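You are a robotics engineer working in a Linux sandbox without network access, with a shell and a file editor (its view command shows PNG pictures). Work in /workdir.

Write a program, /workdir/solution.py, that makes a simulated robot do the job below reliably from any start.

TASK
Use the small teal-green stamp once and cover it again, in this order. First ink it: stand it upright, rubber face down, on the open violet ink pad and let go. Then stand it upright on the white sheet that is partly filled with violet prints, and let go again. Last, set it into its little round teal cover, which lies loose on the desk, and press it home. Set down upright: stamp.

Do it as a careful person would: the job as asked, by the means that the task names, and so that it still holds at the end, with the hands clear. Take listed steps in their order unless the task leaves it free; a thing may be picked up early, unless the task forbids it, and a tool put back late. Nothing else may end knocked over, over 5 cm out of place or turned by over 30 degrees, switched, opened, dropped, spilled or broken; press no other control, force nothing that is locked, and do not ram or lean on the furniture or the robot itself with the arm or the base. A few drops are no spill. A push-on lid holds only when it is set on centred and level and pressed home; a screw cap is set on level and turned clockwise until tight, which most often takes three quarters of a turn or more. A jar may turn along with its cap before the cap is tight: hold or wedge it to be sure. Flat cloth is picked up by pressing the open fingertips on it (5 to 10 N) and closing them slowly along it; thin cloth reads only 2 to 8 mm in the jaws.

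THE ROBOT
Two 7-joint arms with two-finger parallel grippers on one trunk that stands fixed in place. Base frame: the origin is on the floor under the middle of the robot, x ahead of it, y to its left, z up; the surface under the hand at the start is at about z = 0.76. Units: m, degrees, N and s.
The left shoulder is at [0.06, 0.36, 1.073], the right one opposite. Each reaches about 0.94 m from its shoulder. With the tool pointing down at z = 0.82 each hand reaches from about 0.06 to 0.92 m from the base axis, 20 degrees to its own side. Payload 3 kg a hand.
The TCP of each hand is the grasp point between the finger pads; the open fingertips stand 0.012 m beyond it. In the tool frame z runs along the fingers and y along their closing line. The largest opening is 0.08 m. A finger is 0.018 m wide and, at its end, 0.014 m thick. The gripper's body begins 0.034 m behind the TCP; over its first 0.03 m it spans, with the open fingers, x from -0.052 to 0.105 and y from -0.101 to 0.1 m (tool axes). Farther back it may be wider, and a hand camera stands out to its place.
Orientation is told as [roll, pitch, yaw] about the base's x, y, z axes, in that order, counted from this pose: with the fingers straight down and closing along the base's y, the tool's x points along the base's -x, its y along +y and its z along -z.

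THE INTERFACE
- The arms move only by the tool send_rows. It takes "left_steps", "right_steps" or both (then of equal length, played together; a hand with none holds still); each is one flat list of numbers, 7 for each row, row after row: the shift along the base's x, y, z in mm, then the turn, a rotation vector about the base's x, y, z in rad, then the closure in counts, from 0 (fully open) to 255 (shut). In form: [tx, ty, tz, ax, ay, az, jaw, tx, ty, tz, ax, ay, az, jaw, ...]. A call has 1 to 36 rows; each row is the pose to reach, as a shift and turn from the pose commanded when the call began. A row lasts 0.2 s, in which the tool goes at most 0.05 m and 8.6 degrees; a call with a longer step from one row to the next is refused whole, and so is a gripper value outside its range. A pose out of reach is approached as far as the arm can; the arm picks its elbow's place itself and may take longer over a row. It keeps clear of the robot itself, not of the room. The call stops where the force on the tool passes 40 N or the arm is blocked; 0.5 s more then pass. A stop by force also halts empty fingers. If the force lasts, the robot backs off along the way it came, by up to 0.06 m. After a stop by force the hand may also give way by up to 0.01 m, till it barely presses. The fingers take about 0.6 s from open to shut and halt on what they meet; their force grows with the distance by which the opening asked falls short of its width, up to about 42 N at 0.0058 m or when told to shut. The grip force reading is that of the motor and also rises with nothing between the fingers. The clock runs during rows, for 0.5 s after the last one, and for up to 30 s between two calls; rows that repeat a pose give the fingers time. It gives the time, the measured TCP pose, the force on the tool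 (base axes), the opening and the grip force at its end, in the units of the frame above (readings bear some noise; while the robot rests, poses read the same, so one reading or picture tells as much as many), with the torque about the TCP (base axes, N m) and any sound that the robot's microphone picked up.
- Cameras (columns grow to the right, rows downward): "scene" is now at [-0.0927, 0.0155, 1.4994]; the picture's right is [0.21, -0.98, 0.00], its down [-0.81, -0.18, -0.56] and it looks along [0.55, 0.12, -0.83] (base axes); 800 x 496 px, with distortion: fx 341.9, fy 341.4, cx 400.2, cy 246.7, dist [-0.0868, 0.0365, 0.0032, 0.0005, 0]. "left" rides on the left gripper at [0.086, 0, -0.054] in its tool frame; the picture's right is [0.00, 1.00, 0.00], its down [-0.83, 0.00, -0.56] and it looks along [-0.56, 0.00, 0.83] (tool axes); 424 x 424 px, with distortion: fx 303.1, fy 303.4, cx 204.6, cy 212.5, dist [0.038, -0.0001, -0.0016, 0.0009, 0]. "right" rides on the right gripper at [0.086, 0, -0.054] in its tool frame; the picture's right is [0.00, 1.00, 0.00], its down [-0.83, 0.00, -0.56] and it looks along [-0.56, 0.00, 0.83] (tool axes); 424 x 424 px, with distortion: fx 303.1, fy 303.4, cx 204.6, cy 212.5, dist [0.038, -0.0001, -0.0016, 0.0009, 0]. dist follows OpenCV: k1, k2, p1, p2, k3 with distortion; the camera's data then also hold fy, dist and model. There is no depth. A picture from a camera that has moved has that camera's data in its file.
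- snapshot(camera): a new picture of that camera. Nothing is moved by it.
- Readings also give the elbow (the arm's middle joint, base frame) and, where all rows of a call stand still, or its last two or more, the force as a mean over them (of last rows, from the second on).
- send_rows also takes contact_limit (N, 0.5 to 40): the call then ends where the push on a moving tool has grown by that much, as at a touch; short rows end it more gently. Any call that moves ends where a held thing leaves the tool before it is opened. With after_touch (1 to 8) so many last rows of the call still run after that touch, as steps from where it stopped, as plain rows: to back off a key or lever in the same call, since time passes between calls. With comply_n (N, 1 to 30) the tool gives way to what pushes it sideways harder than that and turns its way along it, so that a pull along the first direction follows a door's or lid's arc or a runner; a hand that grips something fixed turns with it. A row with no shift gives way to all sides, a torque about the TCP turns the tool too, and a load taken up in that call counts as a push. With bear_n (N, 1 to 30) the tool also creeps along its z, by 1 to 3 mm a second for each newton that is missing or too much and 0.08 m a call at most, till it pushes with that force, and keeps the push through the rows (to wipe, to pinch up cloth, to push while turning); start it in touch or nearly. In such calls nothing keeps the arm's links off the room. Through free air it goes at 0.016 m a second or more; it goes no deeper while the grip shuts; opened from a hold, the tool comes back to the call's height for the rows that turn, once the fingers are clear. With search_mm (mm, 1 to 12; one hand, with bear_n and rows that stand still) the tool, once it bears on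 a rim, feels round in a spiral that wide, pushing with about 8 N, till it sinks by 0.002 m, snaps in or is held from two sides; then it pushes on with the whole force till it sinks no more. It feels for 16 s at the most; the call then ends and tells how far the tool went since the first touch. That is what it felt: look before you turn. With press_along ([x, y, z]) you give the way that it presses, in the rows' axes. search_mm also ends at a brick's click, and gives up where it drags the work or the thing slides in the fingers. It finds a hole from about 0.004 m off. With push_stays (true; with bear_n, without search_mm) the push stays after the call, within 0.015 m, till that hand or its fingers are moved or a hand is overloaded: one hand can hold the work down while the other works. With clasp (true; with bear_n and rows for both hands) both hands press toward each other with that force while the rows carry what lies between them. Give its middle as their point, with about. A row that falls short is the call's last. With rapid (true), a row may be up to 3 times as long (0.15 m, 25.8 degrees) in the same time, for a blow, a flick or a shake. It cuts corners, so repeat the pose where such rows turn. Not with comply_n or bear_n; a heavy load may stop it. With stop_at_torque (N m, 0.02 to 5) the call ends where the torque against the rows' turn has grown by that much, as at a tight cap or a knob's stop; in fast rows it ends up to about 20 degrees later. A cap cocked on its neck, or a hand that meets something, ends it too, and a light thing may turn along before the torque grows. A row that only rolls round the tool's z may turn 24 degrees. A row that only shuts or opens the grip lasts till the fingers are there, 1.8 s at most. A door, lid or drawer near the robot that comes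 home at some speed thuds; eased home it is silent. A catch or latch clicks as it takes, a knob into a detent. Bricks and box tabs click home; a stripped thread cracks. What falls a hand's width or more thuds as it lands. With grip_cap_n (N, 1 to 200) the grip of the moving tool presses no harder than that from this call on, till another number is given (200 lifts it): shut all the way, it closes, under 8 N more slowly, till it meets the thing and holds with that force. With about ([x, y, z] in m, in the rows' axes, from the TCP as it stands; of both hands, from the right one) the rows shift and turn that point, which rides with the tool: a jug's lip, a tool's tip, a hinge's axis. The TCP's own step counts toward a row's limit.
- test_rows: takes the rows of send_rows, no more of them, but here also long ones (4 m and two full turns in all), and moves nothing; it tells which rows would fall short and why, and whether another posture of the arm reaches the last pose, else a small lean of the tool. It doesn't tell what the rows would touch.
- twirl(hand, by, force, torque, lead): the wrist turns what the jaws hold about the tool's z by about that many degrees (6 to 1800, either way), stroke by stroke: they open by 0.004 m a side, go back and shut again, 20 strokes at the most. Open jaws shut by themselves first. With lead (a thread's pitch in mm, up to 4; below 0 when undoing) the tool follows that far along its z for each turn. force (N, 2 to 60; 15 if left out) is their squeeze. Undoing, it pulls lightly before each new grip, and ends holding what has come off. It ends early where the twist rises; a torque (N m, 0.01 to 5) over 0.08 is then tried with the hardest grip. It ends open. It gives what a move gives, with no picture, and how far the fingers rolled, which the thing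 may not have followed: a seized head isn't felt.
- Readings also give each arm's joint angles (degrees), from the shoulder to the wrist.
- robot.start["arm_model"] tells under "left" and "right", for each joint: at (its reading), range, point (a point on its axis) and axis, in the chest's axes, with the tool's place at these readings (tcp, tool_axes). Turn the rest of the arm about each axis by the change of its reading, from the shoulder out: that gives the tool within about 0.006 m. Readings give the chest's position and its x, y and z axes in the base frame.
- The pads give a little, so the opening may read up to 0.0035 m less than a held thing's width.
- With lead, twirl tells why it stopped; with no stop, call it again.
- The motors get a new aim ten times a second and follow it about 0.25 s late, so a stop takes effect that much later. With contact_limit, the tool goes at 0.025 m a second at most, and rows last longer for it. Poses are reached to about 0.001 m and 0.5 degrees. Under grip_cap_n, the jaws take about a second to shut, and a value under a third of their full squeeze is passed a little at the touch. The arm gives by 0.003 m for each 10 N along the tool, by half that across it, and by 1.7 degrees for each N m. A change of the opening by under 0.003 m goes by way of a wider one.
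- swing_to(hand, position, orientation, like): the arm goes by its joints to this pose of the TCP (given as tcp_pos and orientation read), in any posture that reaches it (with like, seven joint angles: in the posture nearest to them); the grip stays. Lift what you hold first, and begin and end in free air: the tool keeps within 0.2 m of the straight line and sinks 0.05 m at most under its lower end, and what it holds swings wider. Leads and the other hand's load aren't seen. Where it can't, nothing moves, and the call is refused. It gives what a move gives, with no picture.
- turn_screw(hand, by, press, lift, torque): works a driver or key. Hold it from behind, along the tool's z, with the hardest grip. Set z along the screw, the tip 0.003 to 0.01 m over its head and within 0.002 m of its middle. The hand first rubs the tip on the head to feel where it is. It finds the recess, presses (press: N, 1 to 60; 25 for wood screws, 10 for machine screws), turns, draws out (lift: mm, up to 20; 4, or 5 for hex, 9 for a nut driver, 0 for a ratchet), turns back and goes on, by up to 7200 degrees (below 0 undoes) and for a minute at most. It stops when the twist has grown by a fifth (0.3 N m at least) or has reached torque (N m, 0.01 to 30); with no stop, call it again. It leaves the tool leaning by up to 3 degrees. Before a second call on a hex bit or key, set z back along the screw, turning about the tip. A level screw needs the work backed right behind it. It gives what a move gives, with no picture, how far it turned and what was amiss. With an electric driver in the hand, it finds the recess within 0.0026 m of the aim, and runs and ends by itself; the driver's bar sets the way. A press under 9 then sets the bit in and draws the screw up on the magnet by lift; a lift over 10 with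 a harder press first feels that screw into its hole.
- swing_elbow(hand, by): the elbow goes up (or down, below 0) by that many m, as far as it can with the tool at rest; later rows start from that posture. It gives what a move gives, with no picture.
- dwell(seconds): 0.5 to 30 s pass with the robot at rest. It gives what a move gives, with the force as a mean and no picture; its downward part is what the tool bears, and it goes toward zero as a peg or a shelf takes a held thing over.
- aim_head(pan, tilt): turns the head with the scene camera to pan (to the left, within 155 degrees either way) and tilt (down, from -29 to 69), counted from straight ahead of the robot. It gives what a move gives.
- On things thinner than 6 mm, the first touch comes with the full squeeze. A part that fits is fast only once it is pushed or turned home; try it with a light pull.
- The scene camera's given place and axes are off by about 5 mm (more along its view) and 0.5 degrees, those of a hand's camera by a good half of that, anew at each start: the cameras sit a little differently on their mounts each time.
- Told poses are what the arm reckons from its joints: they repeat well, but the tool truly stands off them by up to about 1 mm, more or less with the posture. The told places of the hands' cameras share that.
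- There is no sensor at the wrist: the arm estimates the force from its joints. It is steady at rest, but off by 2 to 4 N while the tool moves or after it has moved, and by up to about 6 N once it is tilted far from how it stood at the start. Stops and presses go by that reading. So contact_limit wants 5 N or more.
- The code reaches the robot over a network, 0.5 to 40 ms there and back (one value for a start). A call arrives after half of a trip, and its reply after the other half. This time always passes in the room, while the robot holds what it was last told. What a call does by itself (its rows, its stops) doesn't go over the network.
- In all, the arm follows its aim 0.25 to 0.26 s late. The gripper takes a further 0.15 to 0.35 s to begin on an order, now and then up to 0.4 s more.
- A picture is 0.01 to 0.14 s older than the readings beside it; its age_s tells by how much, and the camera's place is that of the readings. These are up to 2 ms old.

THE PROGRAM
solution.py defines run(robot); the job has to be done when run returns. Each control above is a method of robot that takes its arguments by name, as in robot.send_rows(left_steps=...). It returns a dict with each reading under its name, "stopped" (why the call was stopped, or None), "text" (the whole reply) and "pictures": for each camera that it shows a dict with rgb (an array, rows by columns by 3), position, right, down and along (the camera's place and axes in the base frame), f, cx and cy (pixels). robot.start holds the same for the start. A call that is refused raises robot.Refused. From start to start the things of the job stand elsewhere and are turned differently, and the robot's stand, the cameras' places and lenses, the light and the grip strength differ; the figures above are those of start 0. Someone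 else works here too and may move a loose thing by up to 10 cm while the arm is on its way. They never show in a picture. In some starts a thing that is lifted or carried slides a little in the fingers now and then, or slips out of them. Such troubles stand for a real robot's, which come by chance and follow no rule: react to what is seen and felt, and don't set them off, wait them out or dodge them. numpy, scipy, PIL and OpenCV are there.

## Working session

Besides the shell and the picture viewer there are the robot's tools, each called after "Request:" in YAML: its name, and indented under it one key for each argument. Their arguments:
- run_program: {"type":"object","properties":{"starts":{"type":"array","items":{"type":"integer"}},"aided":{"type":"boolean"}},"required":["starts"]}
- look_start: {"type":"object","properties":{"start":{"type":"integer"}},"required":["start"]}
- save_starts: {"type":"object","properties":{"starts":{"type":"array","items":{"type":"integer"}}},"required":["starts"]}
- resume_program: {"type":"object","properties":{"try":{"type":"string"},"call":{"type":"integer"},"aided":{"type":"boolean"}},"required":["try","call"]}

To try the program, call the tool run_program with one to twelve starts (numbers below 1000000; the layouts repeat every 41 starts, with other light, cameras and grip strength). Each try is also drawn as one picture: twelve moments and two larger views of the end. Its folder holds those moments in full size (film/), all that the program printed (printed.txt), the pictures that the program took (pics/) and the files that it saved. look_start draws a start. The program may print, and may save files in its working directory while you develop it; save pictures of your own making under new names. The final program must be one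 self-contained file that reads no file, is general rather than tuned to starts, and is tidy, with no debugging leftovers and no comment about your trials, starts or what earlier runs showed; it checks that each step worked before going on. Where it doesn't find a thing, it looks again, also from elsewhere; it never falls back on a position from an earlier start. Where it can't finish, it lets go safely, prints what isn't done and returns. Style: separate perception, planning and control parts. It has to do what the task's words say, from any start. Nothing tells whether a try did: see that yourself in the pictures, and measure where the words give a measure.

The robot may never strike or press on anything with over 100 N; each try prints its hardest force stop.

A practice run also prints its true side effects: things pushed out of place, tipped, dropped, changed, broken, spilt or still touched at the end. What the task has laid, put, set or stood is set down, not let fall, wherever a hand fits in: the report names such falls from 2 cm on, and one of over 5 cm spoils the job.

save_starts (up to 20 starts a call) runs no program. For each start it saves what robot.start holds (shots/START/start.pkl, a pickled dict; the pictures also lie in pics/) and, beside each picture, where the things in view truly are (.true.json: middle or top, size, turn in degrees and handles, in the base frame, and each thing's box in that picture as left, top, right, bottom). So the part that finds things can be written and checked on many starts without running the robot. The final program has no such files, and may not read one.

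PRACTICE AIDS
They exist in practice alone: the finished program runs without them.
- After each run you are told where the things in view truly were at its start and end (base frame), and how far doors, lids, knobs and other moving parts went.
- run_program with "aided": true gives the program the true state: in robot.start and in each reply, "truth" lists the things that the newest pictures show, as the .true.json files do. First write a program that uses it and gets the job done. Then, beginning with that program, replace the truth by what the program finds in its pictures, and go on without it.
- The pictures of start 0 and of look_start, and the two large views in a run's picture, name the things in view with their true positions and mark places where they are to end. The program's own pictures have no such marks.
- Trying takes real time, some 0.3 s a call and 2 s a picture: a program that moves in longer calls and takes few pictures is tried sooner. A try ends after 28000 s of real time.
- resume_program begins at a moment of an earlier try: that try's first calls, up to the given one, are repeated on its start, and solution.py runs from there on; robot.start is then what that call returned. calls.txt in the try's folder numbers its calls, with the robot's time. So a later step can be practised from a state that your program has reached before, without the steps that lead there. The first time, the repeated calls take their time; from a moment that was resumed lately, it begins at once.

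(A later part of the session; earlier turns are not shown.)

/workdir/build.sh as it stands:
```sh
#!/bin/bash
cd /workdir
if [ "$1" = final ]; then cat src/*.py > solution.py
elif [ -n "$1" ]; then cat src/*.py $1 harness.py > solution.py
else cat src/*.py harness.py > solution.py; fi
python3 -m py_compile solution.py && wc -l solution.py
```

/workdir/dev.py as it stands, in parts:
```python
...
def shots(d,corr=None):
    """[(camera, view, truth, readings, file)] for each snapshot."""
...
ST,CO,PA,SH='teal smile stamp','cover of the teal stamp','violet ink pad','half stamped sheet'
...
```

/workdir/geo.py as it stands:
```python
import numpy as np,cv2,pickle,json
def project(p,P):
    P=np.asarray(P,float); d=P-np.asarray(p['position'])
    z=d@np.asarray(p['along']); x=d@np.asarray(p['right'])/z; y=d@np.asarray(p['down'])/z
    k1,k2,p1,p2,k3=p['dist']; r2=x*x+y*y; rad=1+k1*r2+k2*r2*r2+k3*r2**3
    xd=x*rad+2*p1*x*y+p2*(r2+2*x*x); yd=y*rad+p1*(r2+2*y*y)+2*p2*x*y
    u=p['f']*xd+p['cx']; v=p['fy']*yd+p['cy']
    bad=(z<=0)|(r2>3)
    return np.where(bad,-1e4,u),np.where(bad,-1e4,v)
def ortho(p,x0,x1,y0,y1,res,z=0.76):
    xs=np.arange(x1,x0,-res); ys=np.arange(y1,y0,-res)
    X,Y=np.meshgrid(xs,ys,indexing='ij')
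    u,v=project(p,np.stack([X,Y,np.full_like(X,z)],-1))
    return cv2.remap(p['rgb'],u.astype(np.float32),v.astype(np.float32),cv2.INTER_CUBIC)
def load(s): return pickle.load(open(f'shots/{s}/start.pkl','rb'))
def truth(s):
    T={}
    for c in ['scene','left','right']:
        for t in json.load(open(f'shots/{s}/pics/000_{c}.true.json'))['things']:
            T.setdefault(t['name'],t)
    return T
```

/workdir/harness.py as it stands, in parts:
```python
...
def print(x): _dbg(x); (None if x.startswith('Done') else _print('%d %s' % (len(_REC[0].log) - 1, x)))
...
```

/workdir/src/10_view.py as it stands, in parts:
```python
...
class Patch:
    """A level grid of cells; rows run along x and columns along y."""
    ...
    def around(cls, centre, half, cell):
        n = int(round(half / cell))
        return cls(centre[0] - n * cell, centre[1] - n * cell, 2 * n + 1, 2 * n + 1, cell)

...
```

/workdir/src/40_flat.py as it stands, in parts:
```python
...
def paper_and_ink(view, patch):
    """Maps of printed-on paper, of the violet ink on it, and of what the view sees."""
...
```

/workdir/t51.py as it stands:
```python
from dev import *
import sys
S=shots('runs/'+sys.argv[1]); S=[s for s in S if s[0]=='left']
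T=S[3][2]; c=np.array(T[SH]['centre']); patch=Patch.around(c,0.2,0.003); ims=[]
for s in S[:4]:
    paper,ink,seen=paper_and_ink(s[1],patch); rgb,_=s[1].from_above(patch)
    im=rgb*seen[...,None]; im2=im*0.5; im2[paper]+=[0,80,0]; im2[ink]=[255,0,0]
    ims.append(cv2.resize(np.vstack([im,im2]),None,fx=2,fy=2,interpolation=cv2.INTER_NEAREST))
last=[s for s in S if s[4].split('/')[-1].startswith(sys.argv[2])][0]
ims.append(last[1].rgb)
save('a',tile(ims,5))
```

```bash
cd /workdir && python3 t51.py 035_start80 074 2>&1 | tail -1; cat > t53.py <<'EOF'
from dev import *
import sys
k=int(sys.argv[1]); out=[]
for j,d in enumerate(sorted(glob.glob('runs/03[1-6]*'))):
    if j%2!=k: continue
    S=[s for s in shots(d) if s[0]=='left'][:5]; T=S[-1][2]; views=[s[1] for s in S]
    patch=Patch.around(np.array(T[SH]['centre']),0.25,0.003)
    inks=[paper_and_ink(v,patch)[1] for v in views]
    out.append((round(np.any(inks,0).sum()*patch.cell**2,4),d[5:]))
print([(float(a),b) for a,b in sorted(out)[:6]])
EOF
(python3 t53.py 0 & python3 t53.py 1; wait); ls runs/035_start80/pics | grep png | tr '\n' ' '
```

```text
IndexError: list index out of range
[(0.0054, '033_start61'), (0.0065, '035_start75'), (0.0066, '031_start24'), (0.0066, '034_start24'), (0.0066, '034_start60'), (0.0066, '035_start79')]
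[(0.0049, '033_start64'), (0.0054, '035_start80'), (0.0058, '032_start4'), (0.0062, '032_start24'), (0.0064, '033_start70'), (0.0065, '036_start84')]
000_left.png 000_right.png 000_scene.png 006_left.png 009_left.png 011_left.png 013_left.png 016_left.png 018_left.png 021_left.png 023_left.png 026_left.png 029_left.png 032_left.png 035_left.png 037_left.png 040_left.png 042_left.png 046_left.png 051_left.png 055_left.png 061_left.png 063_left.png 068_left.png 079_left.png 081_left.png 084_left.png 086_left.png 088_left.png 092_left.png 097_left.png 101_left.png 106_left.png 109_left.png 112_left.png 118_left.png 122_left.png 129_left.png 
```

```bash
cd /workdir && ./build.sh final && awk 'length>120{print FILENAME":"FNR": "length}' solution.py; tail -25 solution.py; md5sum solution.py
```

```text
1939 solution.py
            self.put_back()

    def withdraw(self):
        if self.map:
            self.hand.travel(raised(self.hand.aim, DESK_Z + CRUISE_HEIGHT), 0.4)
            self.hand.travel(self.planner().route_to_rest(-0.14))


def run(robot):
    job = Job(robot)
    steps = [("look over the desk", job.survey),
             ("ink the stamp", lambda: job.bring(job.pad)),
             ("stamp the sheet", lambda: job.bring(job.sheet)),
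             ("cover the stamp", lambda: job.bring(job.cover))]
    try:
        while steps:
            job.persist(*steps[0])
            print(f"Done: {steps.pop(0)[0]}.")
    except Exception as trouble:        # whatever it was, the stamp is put down and the hand is cleared
        print(f"Gave up: {trouble}. Not done: {', '.join(name for name, _ in steps)}.")
    for ending in (job.empty_hand, job.withdraw):
        try:
            ending()
        except Trouble as trouble:
            print(f"While getting the hand clear: {trouble}.")
39a144fa7f30ea5aa4681b41b8e832b4  solution.py
```

Request:
run_program:
  starts: [100,101,102,103,104,105,106,107,108,109,110,111]

```text
start 100: the program ran to its end; ended at 147 s after 78 calls; force stops 0; side effects: none; picture: runs/037_start100/film.png
truly, at the start (base frame, m): teal smile stamp middle [0.757, 0.329, 0.78], turned -55.0 degrees; violet ink pad middle [0.564, 0.219, 0.766], turned 122.0 degrees; half stamped sheet middle [0.623, -0.141, 0.76], its own corners [[0.463, -0.055, 0.76], [0.489, -0.264, 0.76], [0.784, -0.227, 0.76], [0.758, -0.019, 0.761]], 100% lying open; cover of the teal stamp middle [0.856, 0.078, 0.763], turned -153.0 degrees; pink wink stamp middle [0.638, -0.015, 0.782], turned -50.0 degrees; cream heart stamp middle [0.671, -0.009, 0.782], turned -100.0 degrees; cover of the pink stamp middle [0.638, -0.015, 0.763], turned -50.0 degrees; cover of the cream stamp middle [0.671, -0.009, 0.763], turned -100.0 degrees; lid of the violet ink pad middle [0.7, 0.25, 0.766], turned -90.0 degrees
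truly, at the end (base frame, m): teal smile stamp middle [0.858, 0.078, 0.782], turned -85.0 degrees; violet ink pad middle [0.564, 0.219, 0.766], turned 122.0 degrees; half stamped sheet middle [0.623, -0.141, 0.76], its own corners [[0.463, -0.055, 0.76], [0.489, -0.264, 0.76], [0.784, -0.227, 0.76], [0.758, -0.019, 0.761]], 100% lying open; cover of the teal stamp middle [0.858, 0.078, 0.763], turned -153.0 degrees; lid of the red ink pad middle [0.54, -0.68, 0.77], turned -86.0 degrees; red ink pad middle [0.54, -0.678, 0.766], turned -86.0 degrees; lid of the violet ink pad middle [0.7, 0.25, 0.766], turned -90.0 degrees
Done: look over the desk.
Done: ink the stamp.
Done: stamp the sheet.
Done: cover the stamp.

start 101: the program ran to its end; ended at 304 s after 155 calls; force stops 0; side effects: none; picture: runs/037_start101/film.png
truly, at the start (base frame, m): teal smile stamp middle [0.729, 0.234, 0.78], turned 178.0 degrees; violet ink pad middle [0.604, 0.3, 0.766], turned -24.0 degrees; half stamped sheet middle [0.673, -0.091, 0.76], its own corners [[0.513, -0.005, 0.76], [0.539, -0.214, 0.76], [0.834, -0.177, 0.76], [0.808, 0.031, 0.761]], 100% lying open; cover of the teal stamp middle [0.887, 0.224, 0.763], turned 39.0 degrees; pink wink stamp middle [0.688, 0.035, 0.782], turned -50.0 degrees; cover of the pink stamp middle [0.688, 0.035, 0.763], turned -50.0 degrees; cream heart stamp middle [0.721, 0.041, 0.782], turned -100.0 degrees
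truly, at the end (base frame, m): teal smile stamp middle [0.889, 0.224, 0.782], turned -97.0 degrees; violet ink pad middle [0.604, 0.3, 0.766], turned -24.0 degrees; half stamped sheet middle [0.673, -0.088, 0.76], its own corners [[0.514, 0.0, 0.76], [0.537, -0.208, 0.76], [0.832, -0.177, 0.76], [0.81, 0.032, 0.761]], 100% lying open; cover of the teal stamp middle [0.889, 0.224, 0.763], turned 39.0 degrees; lid of the red ink pad middle [0.59, -0.63, 0.77], turned -86.0 degrees; red ink pad middle [0.59, -0.628, 0.766], turned -86.0 degrees; lid of the green ink pad middle [0.585, -0.75, 0.77], turned -93.0 degrees; green ink pad middle [0.585, -0.748, 0.766], turned -93.0 degrees
Done: look over the desk.
Done: ink the stamp.
Trying to stamp the sheet: the left arm was stopped in row 20 (left hand): the held thing left the tool; the commanded pose is now the measured one.
Trying to stamp the sheet: the left arm was stopped in row 20 (left hand): the held thing left the tool; the commanded pose is now the measured one.
Trying to stamp the sheet: the left arm was stopped in row 8 (left hand): the held thing left the tool; the commanded pose is now the measured one.
Done: stamp the sheet.
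Trying to cover the stamp: the left arm was stopped in row 20 (left hand): the held thing left the tool; the commanded pose is now the measured one.
Done: cover the stamp.

start 102: the program ran to its end; ended at 195 s after 110 calls; force stops 0; side effects: none; picture: runs/037_start102/film.png
truly, at the start (base frame, m): teal smile stamp middle [0.583, 0.124, 0.78], turned -21.0 degrees; violet ink pad middle [0.488, 0.051, 0.766], turned -177.0 degrees; half stamped sheet middle [0.623, -0.141, 0.76], its own corners [[0.463, -0.055, 0.76], [0.489, -0.264, 0.76], [0.784, -0.227, 0.76], [0.758, -0.019, 0.761]], 100% lying open; cover of the teal stamp middle [0.593, 0.18, 0.763], turned 94.0 degrees; pink wink stamp middle [0.638, -0.015, 0.782], turned -50.0 degrees; cover of the pink stamp middle [0.638, -0.015, 0.763], turned -50.0 degrees; cream heart stamp middle [0.671, -0.009, 0.782], turned -100.0 degrees; cover of the cream stamp middle [0.671, -0.009, 0.763], turned -100.0 degrees; lid of the violet ink pad middle [0.7, 0.25, 0.766], turned -90.0 degrees
truly, at the end (base frame, m): teal smile stamp middle [0.592, 0.179, 0.782], turned 8.0 degrees; violet ink pad middle [0.488, 0.051, 0.766], turned -177.0 degrees; half stamped sheet middle [0.63, -0.146, 0.76], its own corners [[0.467, -0.064, 0.76], [0.498, -0.272, 0.76], [0.792, -0.228, 0.76], [0.761, -0.02, 0.761]], 100% lying open; cover of the teal stamp middle [0.592, 0.179, 0.763], turned 94.0 degrees; lid of the red ink pad middle [0.54, -0.68, 0.77], turned -86.0 degrees; red ink pad middle [0.54, -0.678, 0.766], turned -86.0 degrees; lid of the violet ink pad middle [0.7, 0.25, 0.766], turned -90.0 degrees
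Done: look over the desk.
Trying to ink the stamp: the stamp is not where it was.
Done: ink the stamp.
Done: stamp the sheet.
Trying to cover the stamp: the left arm was stopped in row 12 (left hand): the held thing left the tool; the commanded pose is now the measured one.
Done: cover the stamp.

start 103: the program ran to its end; ended at 213 s after 115 calls; force stops 0; side effects: none; picture: runs/037_start103/film.png
truly, at the start (base frame, m): teal smile stamp middle [0.617, 0.327, 0.78], turned 131.0 degrees; violet ink pad middle [0.632, 0.248, 0.766], turned 73.0 degrees; half stamped sheet middle [0.673, -0.141, 0.76], its own corners [[0.513, -0.055, 0.76], [0.539, -0.264, 0.76], [0.834, -0.227, 0.76], [0.808, -0.019, 0.761]], 100% lying open; cover of the teal stamp middle [0.818, 0.103, 0.763], turned -135.0 degrees; pink wink stamp middle [0.688, -0.015, 0.782], turned -50.0 degrees; cover of the pink stamp middle [0.688, -0.015, 0.763], turned -50.0 degrees; cream heart stamp middle [0.721, -0.009, 0.782], turned -100.0 degrees; cover of the cream stamp middle [0.721, -0.009, 0.763], turned -100.0 degrees
truly, at the end (base frame, m): teal smile stamp middle [0.818, 0.103, 0.782], turned 107.0 degrees; violet ink pad middle [0.633, 0.247, 0.766], turned 73.0 degrees; half stamped sheet middle [0.66, -0.138, 0.76], its own corners [[0.504, -0.044, 0.76], [0.52, -0.253, 0.76], [0.816, -0.231, 0.76], [0.8, -0.022, 0.761]], 100% lying open; cover of the teal stamp middle [0.818, 0.103, 0.763], turned -135.0 degrees; lid of the red ink pad middle [0.59, -0.68, 0.77], turned -86.0 degrees; red ink pad middle [0.59, -0.678, 0.766], turned -86.0 degrees
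Done: look over the desk.
Done: ink the stamp.
Done: stamp the sheet.
Trying to cover the stamp: the left arm was stopped in row 20 (left hand): the held thing left the tool; the commanded pose is now the measured one.
Trying to cover the stamp: the left arm was stopped in row 8 (left hand): the held thing left the tool; the commanded pose is now the measured one.
Done: cover the stamp.

start 104: the program ran to its end; ended at 163 s after 89 calls; force stops 0; side effects: none; picture: runs/037_start104/film.png
truly, at the start (base frame, m): teal smile stamp middle [0.58, 0.115, 0.78], turned 78.0 degrees; violet ink pad middle [0.489, 0.245, 0.766], turned 47.0 degrees; half stamped sheet middle [0.623, -0.141, 0.76], its own corners [[0.463, -0.055, 0.76], [0.489, -0.264, 0.76], [0.784, -0.227, 0.76], [0.758, -0.019, 0.761]], 100% lying open; cover of the teal stamp middle [0.704, 0.045, 0.763], turned 150.0 degrees; pink wink stamp middle [0.638, -0.015, 0.782], turned -50.0 degrees; cream heart stamp middle [0.671, -0.009, 0.782], turned -100.0 degrees; cover of the pink stamp middle [0.638, -0.015, 0.763], turned -50.0 degrees; cover of the cream stamp middle [0.671, -0.009, 0.763], turned -100.0 degrees; lid of the violet ink pad middle [0.7, 0.25, 0.766], turned -90.0 degrees
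truly, at the end (base frame, m): teal smile stamp middle [0.705, 0.046, 0.782], turned 77.0 degrees; violet ink pad middle [0.49, 0.245, 0.766], turned 47.0 degrees; half stamped sheet middle [0.622, -0.141, 0.76], its own corners [[0.463, -0.054, 0.76], [0.488, -0.263, 0.76], [0.782, -0.227, 0.76], [0.757, -0.019, 0.761]], 100% lying open; cover of the teal stamp middle [0.705, 0.046, 0.763], turned 150.0 degrees; lid of the red ink pad middle [0.54, -0.68, 0.77], turned -86.0 degrees; red ink pad middle [0.54, -0.678, 0.766], turned -86.0 degrees; lid of the violet ink pad middle [0.7, 0.25, 0.766], turned -90.0 degrees
Done: look over the desk.
Trying to ink the stamp: the stamp is not where it was.
Done: ink the stamp.
Done: stamp the sheet.
Done: cover the stamp.

start 105: the program ran to its end; ended at 158 s after 84 calls; force stops 0; side effects: none; picture: runs/037_start105/film.png
truly, at the start (base frame, m): teal smile stamp middle [0.732, 0.23, 0.78], turned 81.0 degrees; violet ink pad middle [0.555, 0.082, 0.766], turned 83.0 degrees; half stamped sheet middle [0.673, -0.091, 0.76], its own corners [[0.513, -0.005, 0.76], [0.539, -0.214, 0.76], [0.834, -0.177, 0.76], [0.808, 0.031, 0.761]], 100% lying open; cover of the teal stamp middle [0.867, 0.172, 0.763], turned -41.0 degrees; lid of the violet ink pad middle [0.75, 0.3, 0.766], turned -90.0 degrees; pink wink stamp middle [0.688, 0.035, 0.782], turned -50.0 degrees; cream heart stamp middle [0.721, 0.041, 0.782], turned -100.0 degrees; cover of the pink stamp middle [0.688, 0.035, 0.763], turned -50.0 degrees; cover of the cream stamp middle [0.721, 0.041, 0.763], turned -100.0 degrees
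truly, at the end (base frame, m): teal smile stamp middle [0.868, 0.172, 0.782], turned 80.0 degrees; violet ink pad middle [0.555, 0.083, 0.766], turned 83.0 degrees; half stamped sheet middle [0.67, -0.089, 0.76], its own corners [[0.512, 0.001, 0.76], [0.533, -0.208, 0.76], [0.828, -0.179, 0.76], [0.808, 0.03, 0.761]], 100% lying open; cover of the teal stamp middle [0.868, 0.172, 0.763], turned -41.0 degrees; lid of the red ink pad middle [0.59, -0.63, 0.77], turned -86.0 degrees; red ink pad middle [0.59, -0.628, 0.766], turned -86.0 degrees; lid of the green ink pad middle [0.585, -0.75, 0.77], turned -93.0 degrees
Done: look over the desk.
Trying to ink the stamp: the stamp is not where it was.
Done: ink the stamp.
Done: stamp the sheet.
Done: cover the stamp.

start 106: the program ran to its end; ended at 142 s after 77 calls; force stops 0; side effects: none; picture: runs/037_start106/film.png
truly, at the start (base frame, m): teal smile stamp middle [0.752, 0.138, 0.78], turned -133.0 degrees; violet ink pad middle [0.577, 0.149, 0.766], turned -32.0 degrees; half stamped sheet middle [0.673, -0.191, 0.76], its own corners [[0.513, -0.105, 0.76], [0.539, -0.314, 0.76], [0.834, -0.277, 0.76], [0.808, -0.069, 0.761]], 100% lying open; cover of the teal stamp middle [0.773, 0.069, 0.763], turned 170.0 degrees; pink wink stamp middle [0.688, -0.065, 0.782], turned -50.0 degrees; cream heart stamp middle [0.721, -0.059, 0.782], turned -100.0 degrees; cover of the pink stamp middle [0.688, -0.065, 0.763], turned -50.0 degrees; cover of the cream stamp middle [0.721, -0.059, 0.763], turned -100.0 degrees
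truly, at the end (base frame, m): teal smile stamp middle [0.774, 0.069, 0.782], turned -134.0 degrees; violet ink pad middle [0.577, 0.149, 0.766], turned -32.0 degrees; half stamped sheet middle [0.672, -0.191, 0.76], its own corners [[0.512, -0.105, 0.76], [0.537, -0.313, 0.76], [0.832, -0.278, 0.76], [0.807, -0.07, 0.761]], 100% lying open; cover of the teal stamp middle [0.774, 0.069, 0.763], turned 170.0 degrees; lid of the red ink pad middle [0.59, -0.73, 0.77], turned -86.0 degrees; red ink pad middle [0.59, -0.728, 0.766], turned -86.0 degrees
Done: look over the desk.
Done: ink the stamp.
Done: stamp the sheet.
Done: cover the stamp.

start 107: the program ran to its end; ended at 429 s after 200 calls; force stops 0; side effects: teal stamp tipped; picture: runs/037_start107/film.png
truly, at the start (base frame, m): teal smile stamp middle [0.807, 0.259, 0.78], turned -81.0 degrees; violet ink pad middle [0.691, 0.101, 0.766], turned 129.0 degrees; half stamped sheet middle [0.623, -0.141, 0.76], its own corners [[0.463, -0.055, 0.76], [0.489, -0.264, 0.76], [0.784, -0.227, 0.76], [0.758, -0.019, 0.761]], 100% lying open; cover of the teal stamp middle [0.571, 0.26, 0.763], turned 50.0 degrees; lid of the violet ink pad middle [0.7, 0.25, 0.766], turned -90.0 degrees; pink wink stamp middle [0.638, -0.015, 0.782], turned -50.0 degrees; cream heart stamp middle [0.671, -0.009, 0.782], turned -100.0 degrees; cover of the pink stamp middle [0.638, -0.015, 0.763], turned -50.0 degrees; cover of the cream stamp middle [0.671, -0.009, 0.763], turned -100.0 degrees
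truly, at the end (base frame, m): teal smile stamp middle [0.592, 0.039, 0.771], turned -146.0 degrees; violet ink pad middle [0.691, 0.101, 0.766], turned 129.0 degrees; half stamped sheet middle [0.624, -0.142, 0.76], its own corners [[0.464, -0.056, 0.76], [0.49, -0.264, 0.76], [0.785, -0.227, 0.76], [0.759, -0.019, 0.761]], 100% lying open; cover of the teal stamp middle [0.571, 0.26, 0.763], turned 50.0 degrees; lid of the red ink pad middle [0.54, -0.68, 0.77], turned -86.0 degrees; red ink pad middle [0.54, -0.678, 0.766], turned -86.0 degrees; lid of the violet ink pad middle [0.7, 0.25, 0.766], turned -90.0 degrees
Done: look over the desk.
Done: ink the stamp.
Done: stamp the sheet.
Trying to cover the stamp: the left arm was stopped in row 20 (left hand): the held thing left the tool; the commanded pose is now the measured one.
Trying to cover the stamp: the stamp is not where it was.
Trying to cover the stamp: the hand met something on its way down to the stamp.
Trying to cover the stamp: the stamp is not where it was.
Trying to cover the stamp: the stamp is not where it was.
Trying to cover the stamp: the stamp is not where it was.
Trying to cover the stamp: the hand met something on its way down to the stamp.
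Trying to cover the stamp: the stamp is not where it was.
Trying to cover the stamp: the stamp is not where it was.
Trying to cover the stamp: the stamp is not where it was.
Trying to cover the stamp: the stamp is not where it was.
Trying to cover the stamp: the stamp is not where it was.
Gave up: too many attempts failed. Not done: cover the stamp.

start 108: the program ran to its end; ended at 236 s after 125 calls; force stops 0; side effects: none; picture: runs/037_start108/film.png
truly, at the start (base frame, m): teal smile stamp middle [0.624, 0.191, 0.78], turned 104.0 degrees; violet ink pad middle [0.582, 0.056, 0.766], turned 157.0 degrees; half stamped sheet middle [0.673, -0.141, 0.76], its own corners [[0.513, -0.055, 0.76], [0.539, -0.264, 0.76], [0.834, -0.227, 0.76], [0.808, -0.019, 0.761]], 100% lying open; cover of the teal stamp middle [0.89, -0.133, 0.763], turned 140.0 degrees; lid of the violet ink pad middle [0.75, 0.25, 0.766], turned -90.0 degrees; pink wink stamp middle [0.688, -0.015, 0.782], turned -50.0 degrees; cover of the pink stamp middle [0.688, -0.015, 0.763], turned -50.0 degrees; cream heart stamp middle [0.721, -0.009, 0.782], turned -100.0 degrees; cover of the cream stamp middle [0.721, -0.009, 0.763], turned -100.0 degrees
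truly, at the end (base frame, m): teal smile stamp middle [0.891, -0.132, 0.782], turned 71.0 degrees; violet ink pad middle [0.583, 0.055, 0.766], turned 157.0 degrees; half stamped sheet middle [0.675, -0.143, 0.76], its own corners [[0.517, -0.053, 0.76], [0.538, -0.262, 0.76], [0.833, -0.233, 0.76], [0.812, -0.024, 0.761]], 100% lying open; cover of the teal stamp middle [0.891, -0.132, 0.763], turned 140.0 degrees
Done: look over the desk.
Done: ink the stamp.
Done: stamp the sheet.
Trying to cover the stamp: the right arm was stopped in row 8 (right hand): the held thing left the tool; the commanded pose is now the measured one.
Trying to cover the stamp: the right arm was stopped in row 20 (right hand): the held thing left the tool; the commanded pose is now the measured one.
Done: cover the stamp.

start 109: the program ran to its end; ended at 185 s after 97 calls; force stops 0; side effects: none; picture: runs/037_start109/film.png
truly, at the start (base frame, m): teal smile stamp middle [0.58, 0.412, 0.78], turned -75.0 degrees; violet ink pad middle [0.538, 0.164, 0.766], turned -106.0 degrees; half stamped sheet middle [0.673, -0.091, 0.76], its own corners [[0.513, -0.005, 0.76], [0.539, -0.214, 0.76], [0.834, -0.177, 0.76], [0.808, 0.031, 0.761]], 100% lying open; cover of the teal stamp middle [0.683, 0.221, 0.763], turned -26.0 degrees; pink wink stamp middle [0.688, 0.035, 0.782], turned -50.0 degrees; cover of the pink stamp middle [0.688, 0.035, 0.763], turned -50.0 degrees; cream heart stamp middle [0.721, 0.041, 0.782], turned -100.0 degrees; cover of the cream stamp middle [0.721, 0.041, 0.763], turned -100.0 degrees; lid of the violet ink pad middle [0.75, 0.3, 0.766], turned -90.0 degrees
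truly, at the end (base frame, m): teal smile stamp middle [0.684, 0.221, 0.782], turned -120.0 degrees; violet ink pad middle [0.538, 0.164, 0.766], turned -106.0 degrees; half stamped sheet middle [0.671, -0.09, 0.76], its own corners [[0.511, -0.004, 0.76], [0.536, -0.212, 0.76], [0.831, -0.177, 0.76], [0.806, 0.031, 0.761]], 100% lying open; cover of the teal stamp middle [0.684, 0.221, 0.763], turned -26.0 degrees; lid of the red ink pad middle [0.59, -0.63, 0.77], turned -86.0 degrees; red ink pad middle [0.59, -0.628, 0.766], turned -86.0 degrees; lid of the green ink pad middle [0.585, -0.75, 0.77], turned -93.0 degrees
Done: look over the desk.
Done: ink the stamp.
Done: stamp the sheet.
Trying to cover the stamp: the left arm was stopped in row 14 (left hand): the held thing left the tool; the commanded pose is now the measured one.
Done: cover the stamp.

start 110: the program ran to its end; ended at 159 s after 85 calls; force stops 0; side effects: none; picture: runs/037_start110/film.png
truly, at the start (base frame, m): teal smile stamp middle [0.816, 0.191, 0.78], turned 161.0 degrees; violet ink pad middle [0.694, 0.074, 0.766], turned -158.0 degrees; half stamped sheet middle [0.723, -0.141, 0.76], its own corners [[0.563, -0.055, 0.76], [0.589, -0.264, 0.76], [0.884, -0.227, 0.76], [0.858, -0.019, 0.761]], 100% lying open; cover of the teal stamp middle [0.942, 0.246, 0.763], turned -97.0 degrees; pink wink stamp middle [0.738, -0.015, 0.782], turned -50.0 degrees; cover of the pink stamp middle [0.738, -0.015, 0.763], turned -50.0 degrees; lid of the violet ink pad middle [0.8, 0.25, 0.766], turned -90.0 degrees; cream heart stamp middle [0.771, -0.009, 0.782], turned -100.0 degrees; cover of the cream stamp middle [0.771, -0.009, 0.763], turned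 -100.0 degrees
truly, at the end (base frame, m): teal smile stamp middle [0.94, 0.247, 0.782], turned 176.0 degrees; violet ink pad middle [0.695, 0.074, 0.766], turned -158.0 degrees; half stamped sheet middle [0.723, -0.141, 0.76], its own corners [[0.563, -0.055, 0.76], [0.589, -0.264, 0.76], [0.884, -0.227, 0.76], [0.858, -0.019, 0.761]], 100% lying open; lid of the red ink pad middle [0.64, -0.68, 0.77], turned -86.0 degrees; red ink pad middle [0.64, -0.678, 0.766], turned -86.0 degrees
Done: look over the desk.
Done: ink the stamp.
Done: stamp the sheet.
Done: cover the stamp.

start 111: the program ran to its end; ended at 272 s after 154 calls; force stops 0; side effects: none; picture: runs/037_start111/film.png
truly, at the start (base frame, m): teal smile stamp middle [0.661, 0.19, 0.78], turned 100.0 degrees; violet ink pad middle [0.665, 0.077, 0.766], turned -90.0 degrees; half stamped sheet middle [0.673, -0.141, 0.76], its own corners [[0.513, -0.055, 0.76], [0.539, -0.264, 0.76], [0.834, -0.227, 0.76], [0.808, -0.019, 0.761]], 100% lying open; cover of the teal stamp middle [0.547, 0.064, 0.763], turned -2.0 degrees; pink wink stamp middle [0.688, -0.015, 0.782], turned -50.0 degrees; cream heart stamp middle [0.721, -0.009, 0.782], turned -100.0 degrees; cover of the pink stamp middle [0.688, -0.015, 0.763], turned -50.0 degrees; cover of the cream stamp middle [0.721, -0.009, 0.763], turned -100.0 degrees; lid of the violet ink pad middle [0.75, 0.25, 0.766], turned -90.0 degrees
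truly, at the end (base frame, m): teal smile stamp middle [0.547, 0.064, 0.782], turned 164.0 degrees; violet ink pad middle [0.664, 0.073, 0.766], turned -90.0 degrees; half stamped sheet middle [0.673, -0.142, 0.76], its own corners [[0.513, -0.056, 0.76], [0.539, -0.264, 0.76], [0.834, -0.228, 0.76], [0.808, -0.019, 0.761]], 100% lying open; cover of the teal stamp middle [0.547, 0.064, 0.763], turned -2.0 degrees; lid of the red ink pad middle [0.59, -0.68, 0.77], turned -86.0 degrees; red ink pad middle [0.59, -0.678, 0.766], turned -86.0 degrees
Done: look over the desk.
Trying to ink the stamp: the left arm was stopped in row 16 (left hand): the held thing left the tool; the commanded pose is now the measured one.
Trying to ink the stamp: the violet ink pad was not felt where it should be.
Trying to ink the stamp: the stamp was stopped before it was lined up.
Trying to ink the stamp: the left arm fell short.
Done: ink the stamp.
Done: stamp the sheet.
Done: cover the stamp.
```

```bash
cd /workdir && ls runs/037_start107/ && ls runs/037_start107/pics/*.png | xargs -n1 basename | tr '\n' ' '; sed -n 58,100p runs/037_start107/calls.txt | cut -c1-110 | head -50; python3 - <<'EOF'
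import glob,cv2,numpy as np
fs=sorted(glob.glob('/workdir/runs/037_start107/pics/*left.png'))
fs=fs[21:39]
ims=[]
for f in fs:
    im=cv2.resize(cv2.imread(f),(300,300),interpolation=cv2.INTER_AREA); cv2.putText(im,f.split('/')[-1][:3],(2,14),0,.5,(255,255,255)); ims.append(im)
cv2.imwrite('/workdir/v/a.png',np.vstack([np.hstack(ims[i:i+6]) for i in range(0,18,6)]))
EOF
```

```text
calls.txt
film
film.png
pics
printed.txt
solution.py
000_left.png 000_right.png 000_scene.png 006_left.png 009_left.png 011_left.png 013_left.png 016_left.png 018_left.png 021_left.png 023_left.png 026_left.png 029_left.png 033_left.png 040_left.png 043_left.png 049_left.png 052_left.png 056_left.png 063_left.png 066_left.png 072_left.png 075_left.png 078_left.png 089_left.png 091_left.png 093_left.png 096_left.png 101_left.png 104_left.png 109_left.png 112_left.png 114_left.png 120_left.png 122_left.png 126_left.png 129_left.png 134_left.png 136_left.png 140_left.png 143_left.png 148_left.png 150_left.png 154_left.png 157_left.png 162_left.png 164_left.png 166_left.png 172_left.png 174_left.png 178_left.png 181_left.png 185_left.png 188_left.png 191_left.png 194_left.png 199_left.png 201_left.png 205_left.png 208_left.png 212_left.png 214_left.png 218_left.png 221_left.png 225_left.png 228_left.png 231_left.png 234_left.png 58 106.2 s send_rows
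59 106.2 s snapshot
60 107.8 s send_rows
61 111.7 s send_rows
62 111.7 s snapshot
63 113.3 s send_rows
64 118.1 s send_rows
65 123.5 s send_rows
66 125.4 s send_rows
67 127.5 s send_rows
68 128.7 s send_rows
69 132.1 s send_rows
70 132.1 s snapshot
71 135.2 s send_rows
72 135.2 s snapshot
73 138.5 s send_rows
74 138.5 s snapshot
75 141.6 s send_rows
76 141.6 s snapshot
77 147.4 s send_rows
78 152.5 s send_rows
79 154.2 s send_rows
80 154.2 s snapshot
81 156.3 s send_rows
82 160.3 s send_rows
83 160.3 s snapshot
84 162.8 s send_rows
85 167.5 s send_rows
86 170.2 s send_rows
87 170.2 s snapshot
88 173.3 s send_rows
89 173.3 s snapshot
90 178.1 s send_rows
91 178.1 s snapshot
92 179.7 s send_rows
93 181.8 s send_rows
94 183.9 s send_rows
95 186.6 s send_rows
96 186.6 s snapshot
97 189.7 s send_rows
98 189.7 s snapshot
99 194.8 s send_rows
100 199.0 s send_rows
```

View /workdir/v/a.png

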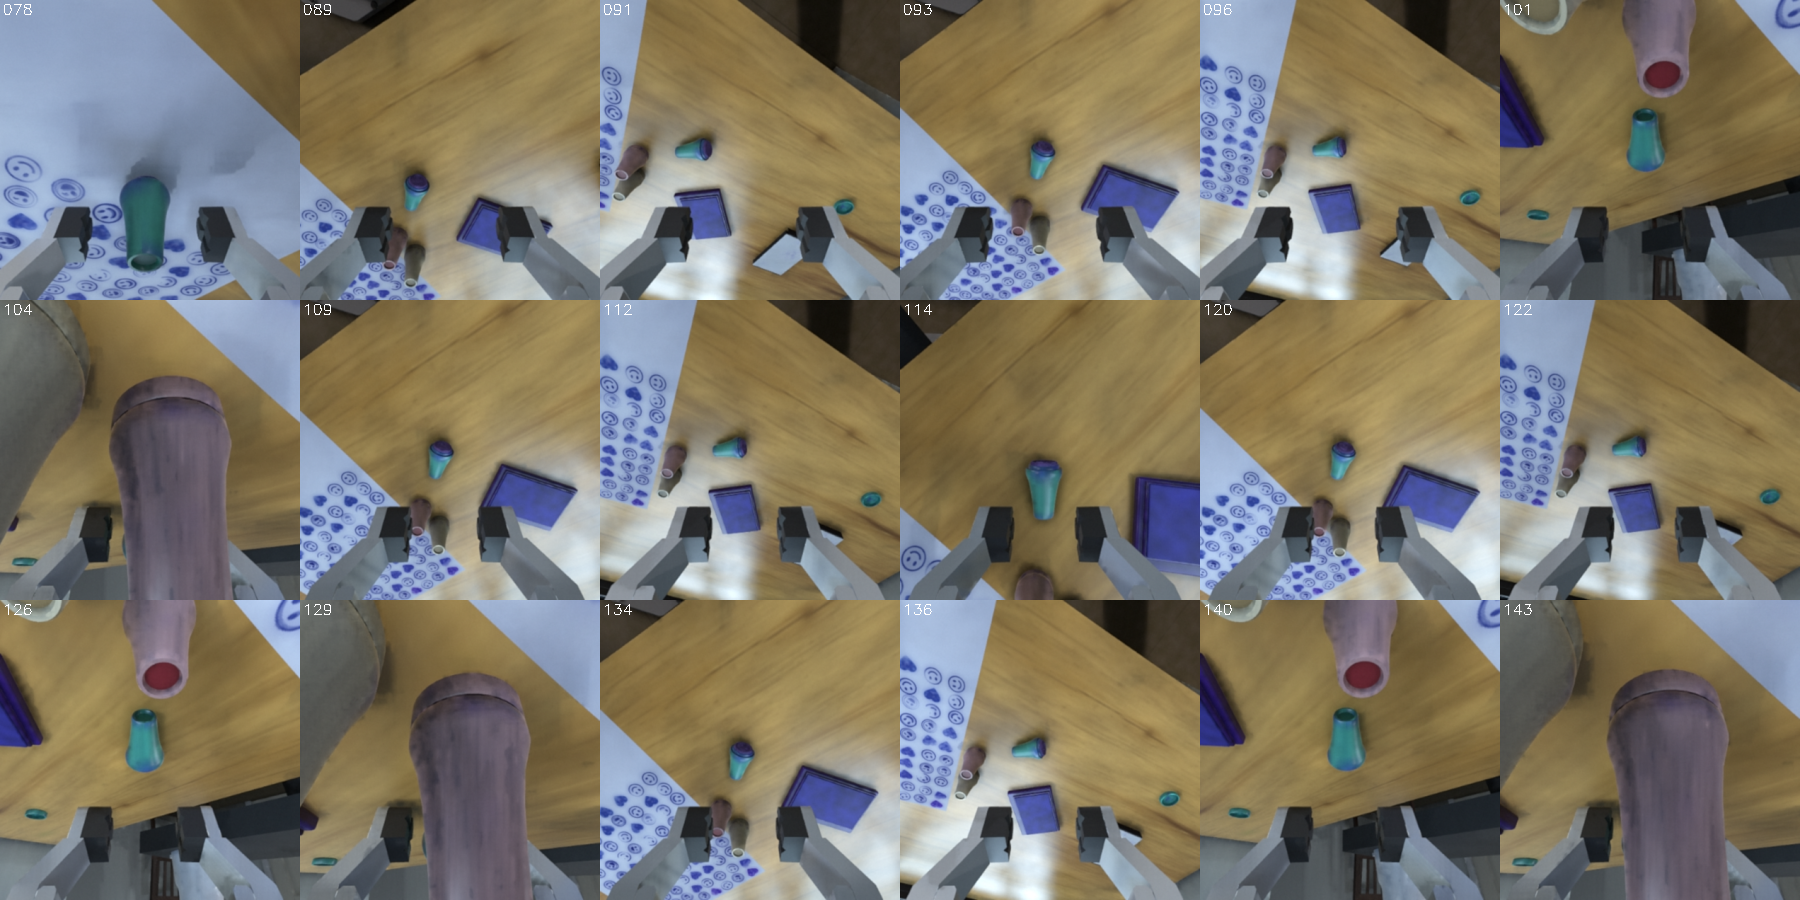

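```bash
cd /workdir && cp solution.py final_v1.py && ./build.sh
```

```text
1996 solution.py
```

Request:
run_program:
  starts: [107,111]
  aided: true

```text
start 107: the program ran to its end; ended at 159 s after 88 calls; force stops 0; side effects: none; picture: runs/038_start107/film.png
truly, at the start (base frame, m): teal smile stamp middle [0.807, 0.259, 0.78], turned -81.0 degrees; violet ink pad middle [0.691, 0.101, 0.766], turned 129.0 degrees; half stamped sheet middle [0.623, -0.141, 0.76], its own corners [[0.463, -0.055, 0.76], [0.489, -0.264, 0.76], [0.784, -0.227, 0.76], [0.758, -0.019, 0.761]], 100% lying open; cover of the teal stamp middle [0.571, 0.26, 0.763], turned 50.0 degrees; lid of the violet ink pad middle [0.7, 0.25, 0.766], turned -90.0 degrees; pink wink stamp middle [0.638, -0.015, 0.782], turned -50.0 degrees; cream heart stamp middle [0.671, -0.009, 0.782], turned -100.0 degrees; cover of the pink stamp middle [0.638, -0.015, 0.763], turned -50.0 degrees; cover of the cream stamp middle [0.671, -0.009, 0.763], turned -100.0 degrees
truly, at the end (base frame, m): teal smile stamp middle [0.572, 0.26, 0.782], turned -119.0 degrees; violet ink pad middle [0.691, 0.101, 0.766], turned 130.0 degrees; half stamped sheet middle [0.625, -0.142, 0.76], its own corners [[0.464, -0.057, 0.76], [0.491, -0.265, 0.76], [0.786, -0.227, 0.76], [0.759, -0.019, 0.761]], 100% lying open; cover of the teal stamp middle [0.572, 0.26, 0.763], turned 50.0 degrees; lid of the red ink pad middle [0.54, -0.68, 0.77], turned -86.0 degrees; red ink pad middle [0.54, -0.678, 0.766], turned -86.0 degrees; lid of the violet ink pad middle [0.7, 0.25, 0.766], turned -90.0 degrees
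23 Trying to ink the stamp: the stamp is not where it was.
88 calls, pictures 29, cpu 17

start 111: the program ran to its end; ended at 139 s after 80 calls; force stops 0; side effects: none; picture: runs/038_start111/film.png
truly, at the start (base frame, m): teal smile stamp middle [0.661, 0.19, 0.78], turned 100.0 degrees; violet ink pad middle [0.665, 0.077, 0.766], turned -90.0 degrees; half stamped sheet middle [0.673, -0.141, 0.76], its own corners [[0.513, -0.055, 0.76], [0.539, -0.264, 0.76], [0.834, -0.227, 0.76], [0.808, -0.019, 0.761]], 100% lying open; cover of the teal stamp middle [0.547, 0.064, 0.763], turned -2.0 degrees; pink wink stamp middle [0.688, -0.015, 0.782], turned -50.0 degrees; cream heart stamp middle [0.721, -0.009, 0.782], turned -100.0 degrees; cover of the pink stamp middle [0.688, -0.015, 0.763], turned -50.0 degrees; cover of the cream stamp middle [0.721, -0.009, 0.763], turned -100.0 degrees; lid of the violet ink pad middle [0.75, 0.25, 0.766], turned -90.0 degrees
truly, at the end (base frame, m): teal smile stamp middle [0.547, 0.064, 0.782], turned 82.0 degrees; violet ink pad middle [0.666, 0.077, 0.766], turned -90.0 degrees; half stamped sheet middle [0.67, -0.139, 0.76], its own corners [[0.511, -0.05, 0.76], [0.534, -0.259, 0.76], [0.829, -0.227, 0.76], [0.807, -0.018, 0.761]], 100% lying open; cover of the teal stamp middle [0.547, 0.064, 0.763], turned -2.0 degrees; lid of the red ink pad middle [0.59, -0.68, 0.77], turned -86.0 degrees; red ink pad middle [0.59, -0.678, 0.766], turned -86.0 degrees
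80 calls, pictures 25, cpu 15
```

```bash
cd /workdir && grep -l -i "resum" *.py; ls runs | cut -d_ -f1 | uniq | tr '\n' ' '; ls runs | grep -v "_start[0-9]*$" | head; head -c 600 runs/037_start107/pics/114_left.json; echo; python3 - <<'EOF'
import glob,cv2,numpy as np
fs=sorted(glob.glob('/workdir/runs/037_start111/pics/*left.png'))
print(len(fs)); fs=fs[9:33]
ims=[]
for f in fs:
    im=cv2.resize(cv2.imread(f),(240,240),interpolation=cv2.INTER_AREA); cv2.putText(im,f.split('/')[-1][:3],(2,14),0,.5,(255,255,255)); ims.append(im)
cv2.imwrite('/workdir/v/a.png',np.vstack([np.hstack(ims[i:i+8]) for i in range(0,24,8)]))
EOF
```

```text
004 005 006 007 008 009 010 011 012 013 014 015 016 017 018 019 020 021 022 023 024 025 026 027 028 029 030 031 032 033 034 035 036 037 038 {"position": [0.5838, 0.0475, 0.9297], "right": [0.6953, 0.7187, 0.001], "down": [0.7138, -0.6904, -0.118], "along": [-0.0841, 0.0828, -0.9931], "f": 303.1, "cx": 204.6, "cy": 212.5, "fy": 303.4, "dist": [0.038, -0.0001, -0.0016, 0.0009, 0], "model": "radial", "age_s": 0.033}
47
```

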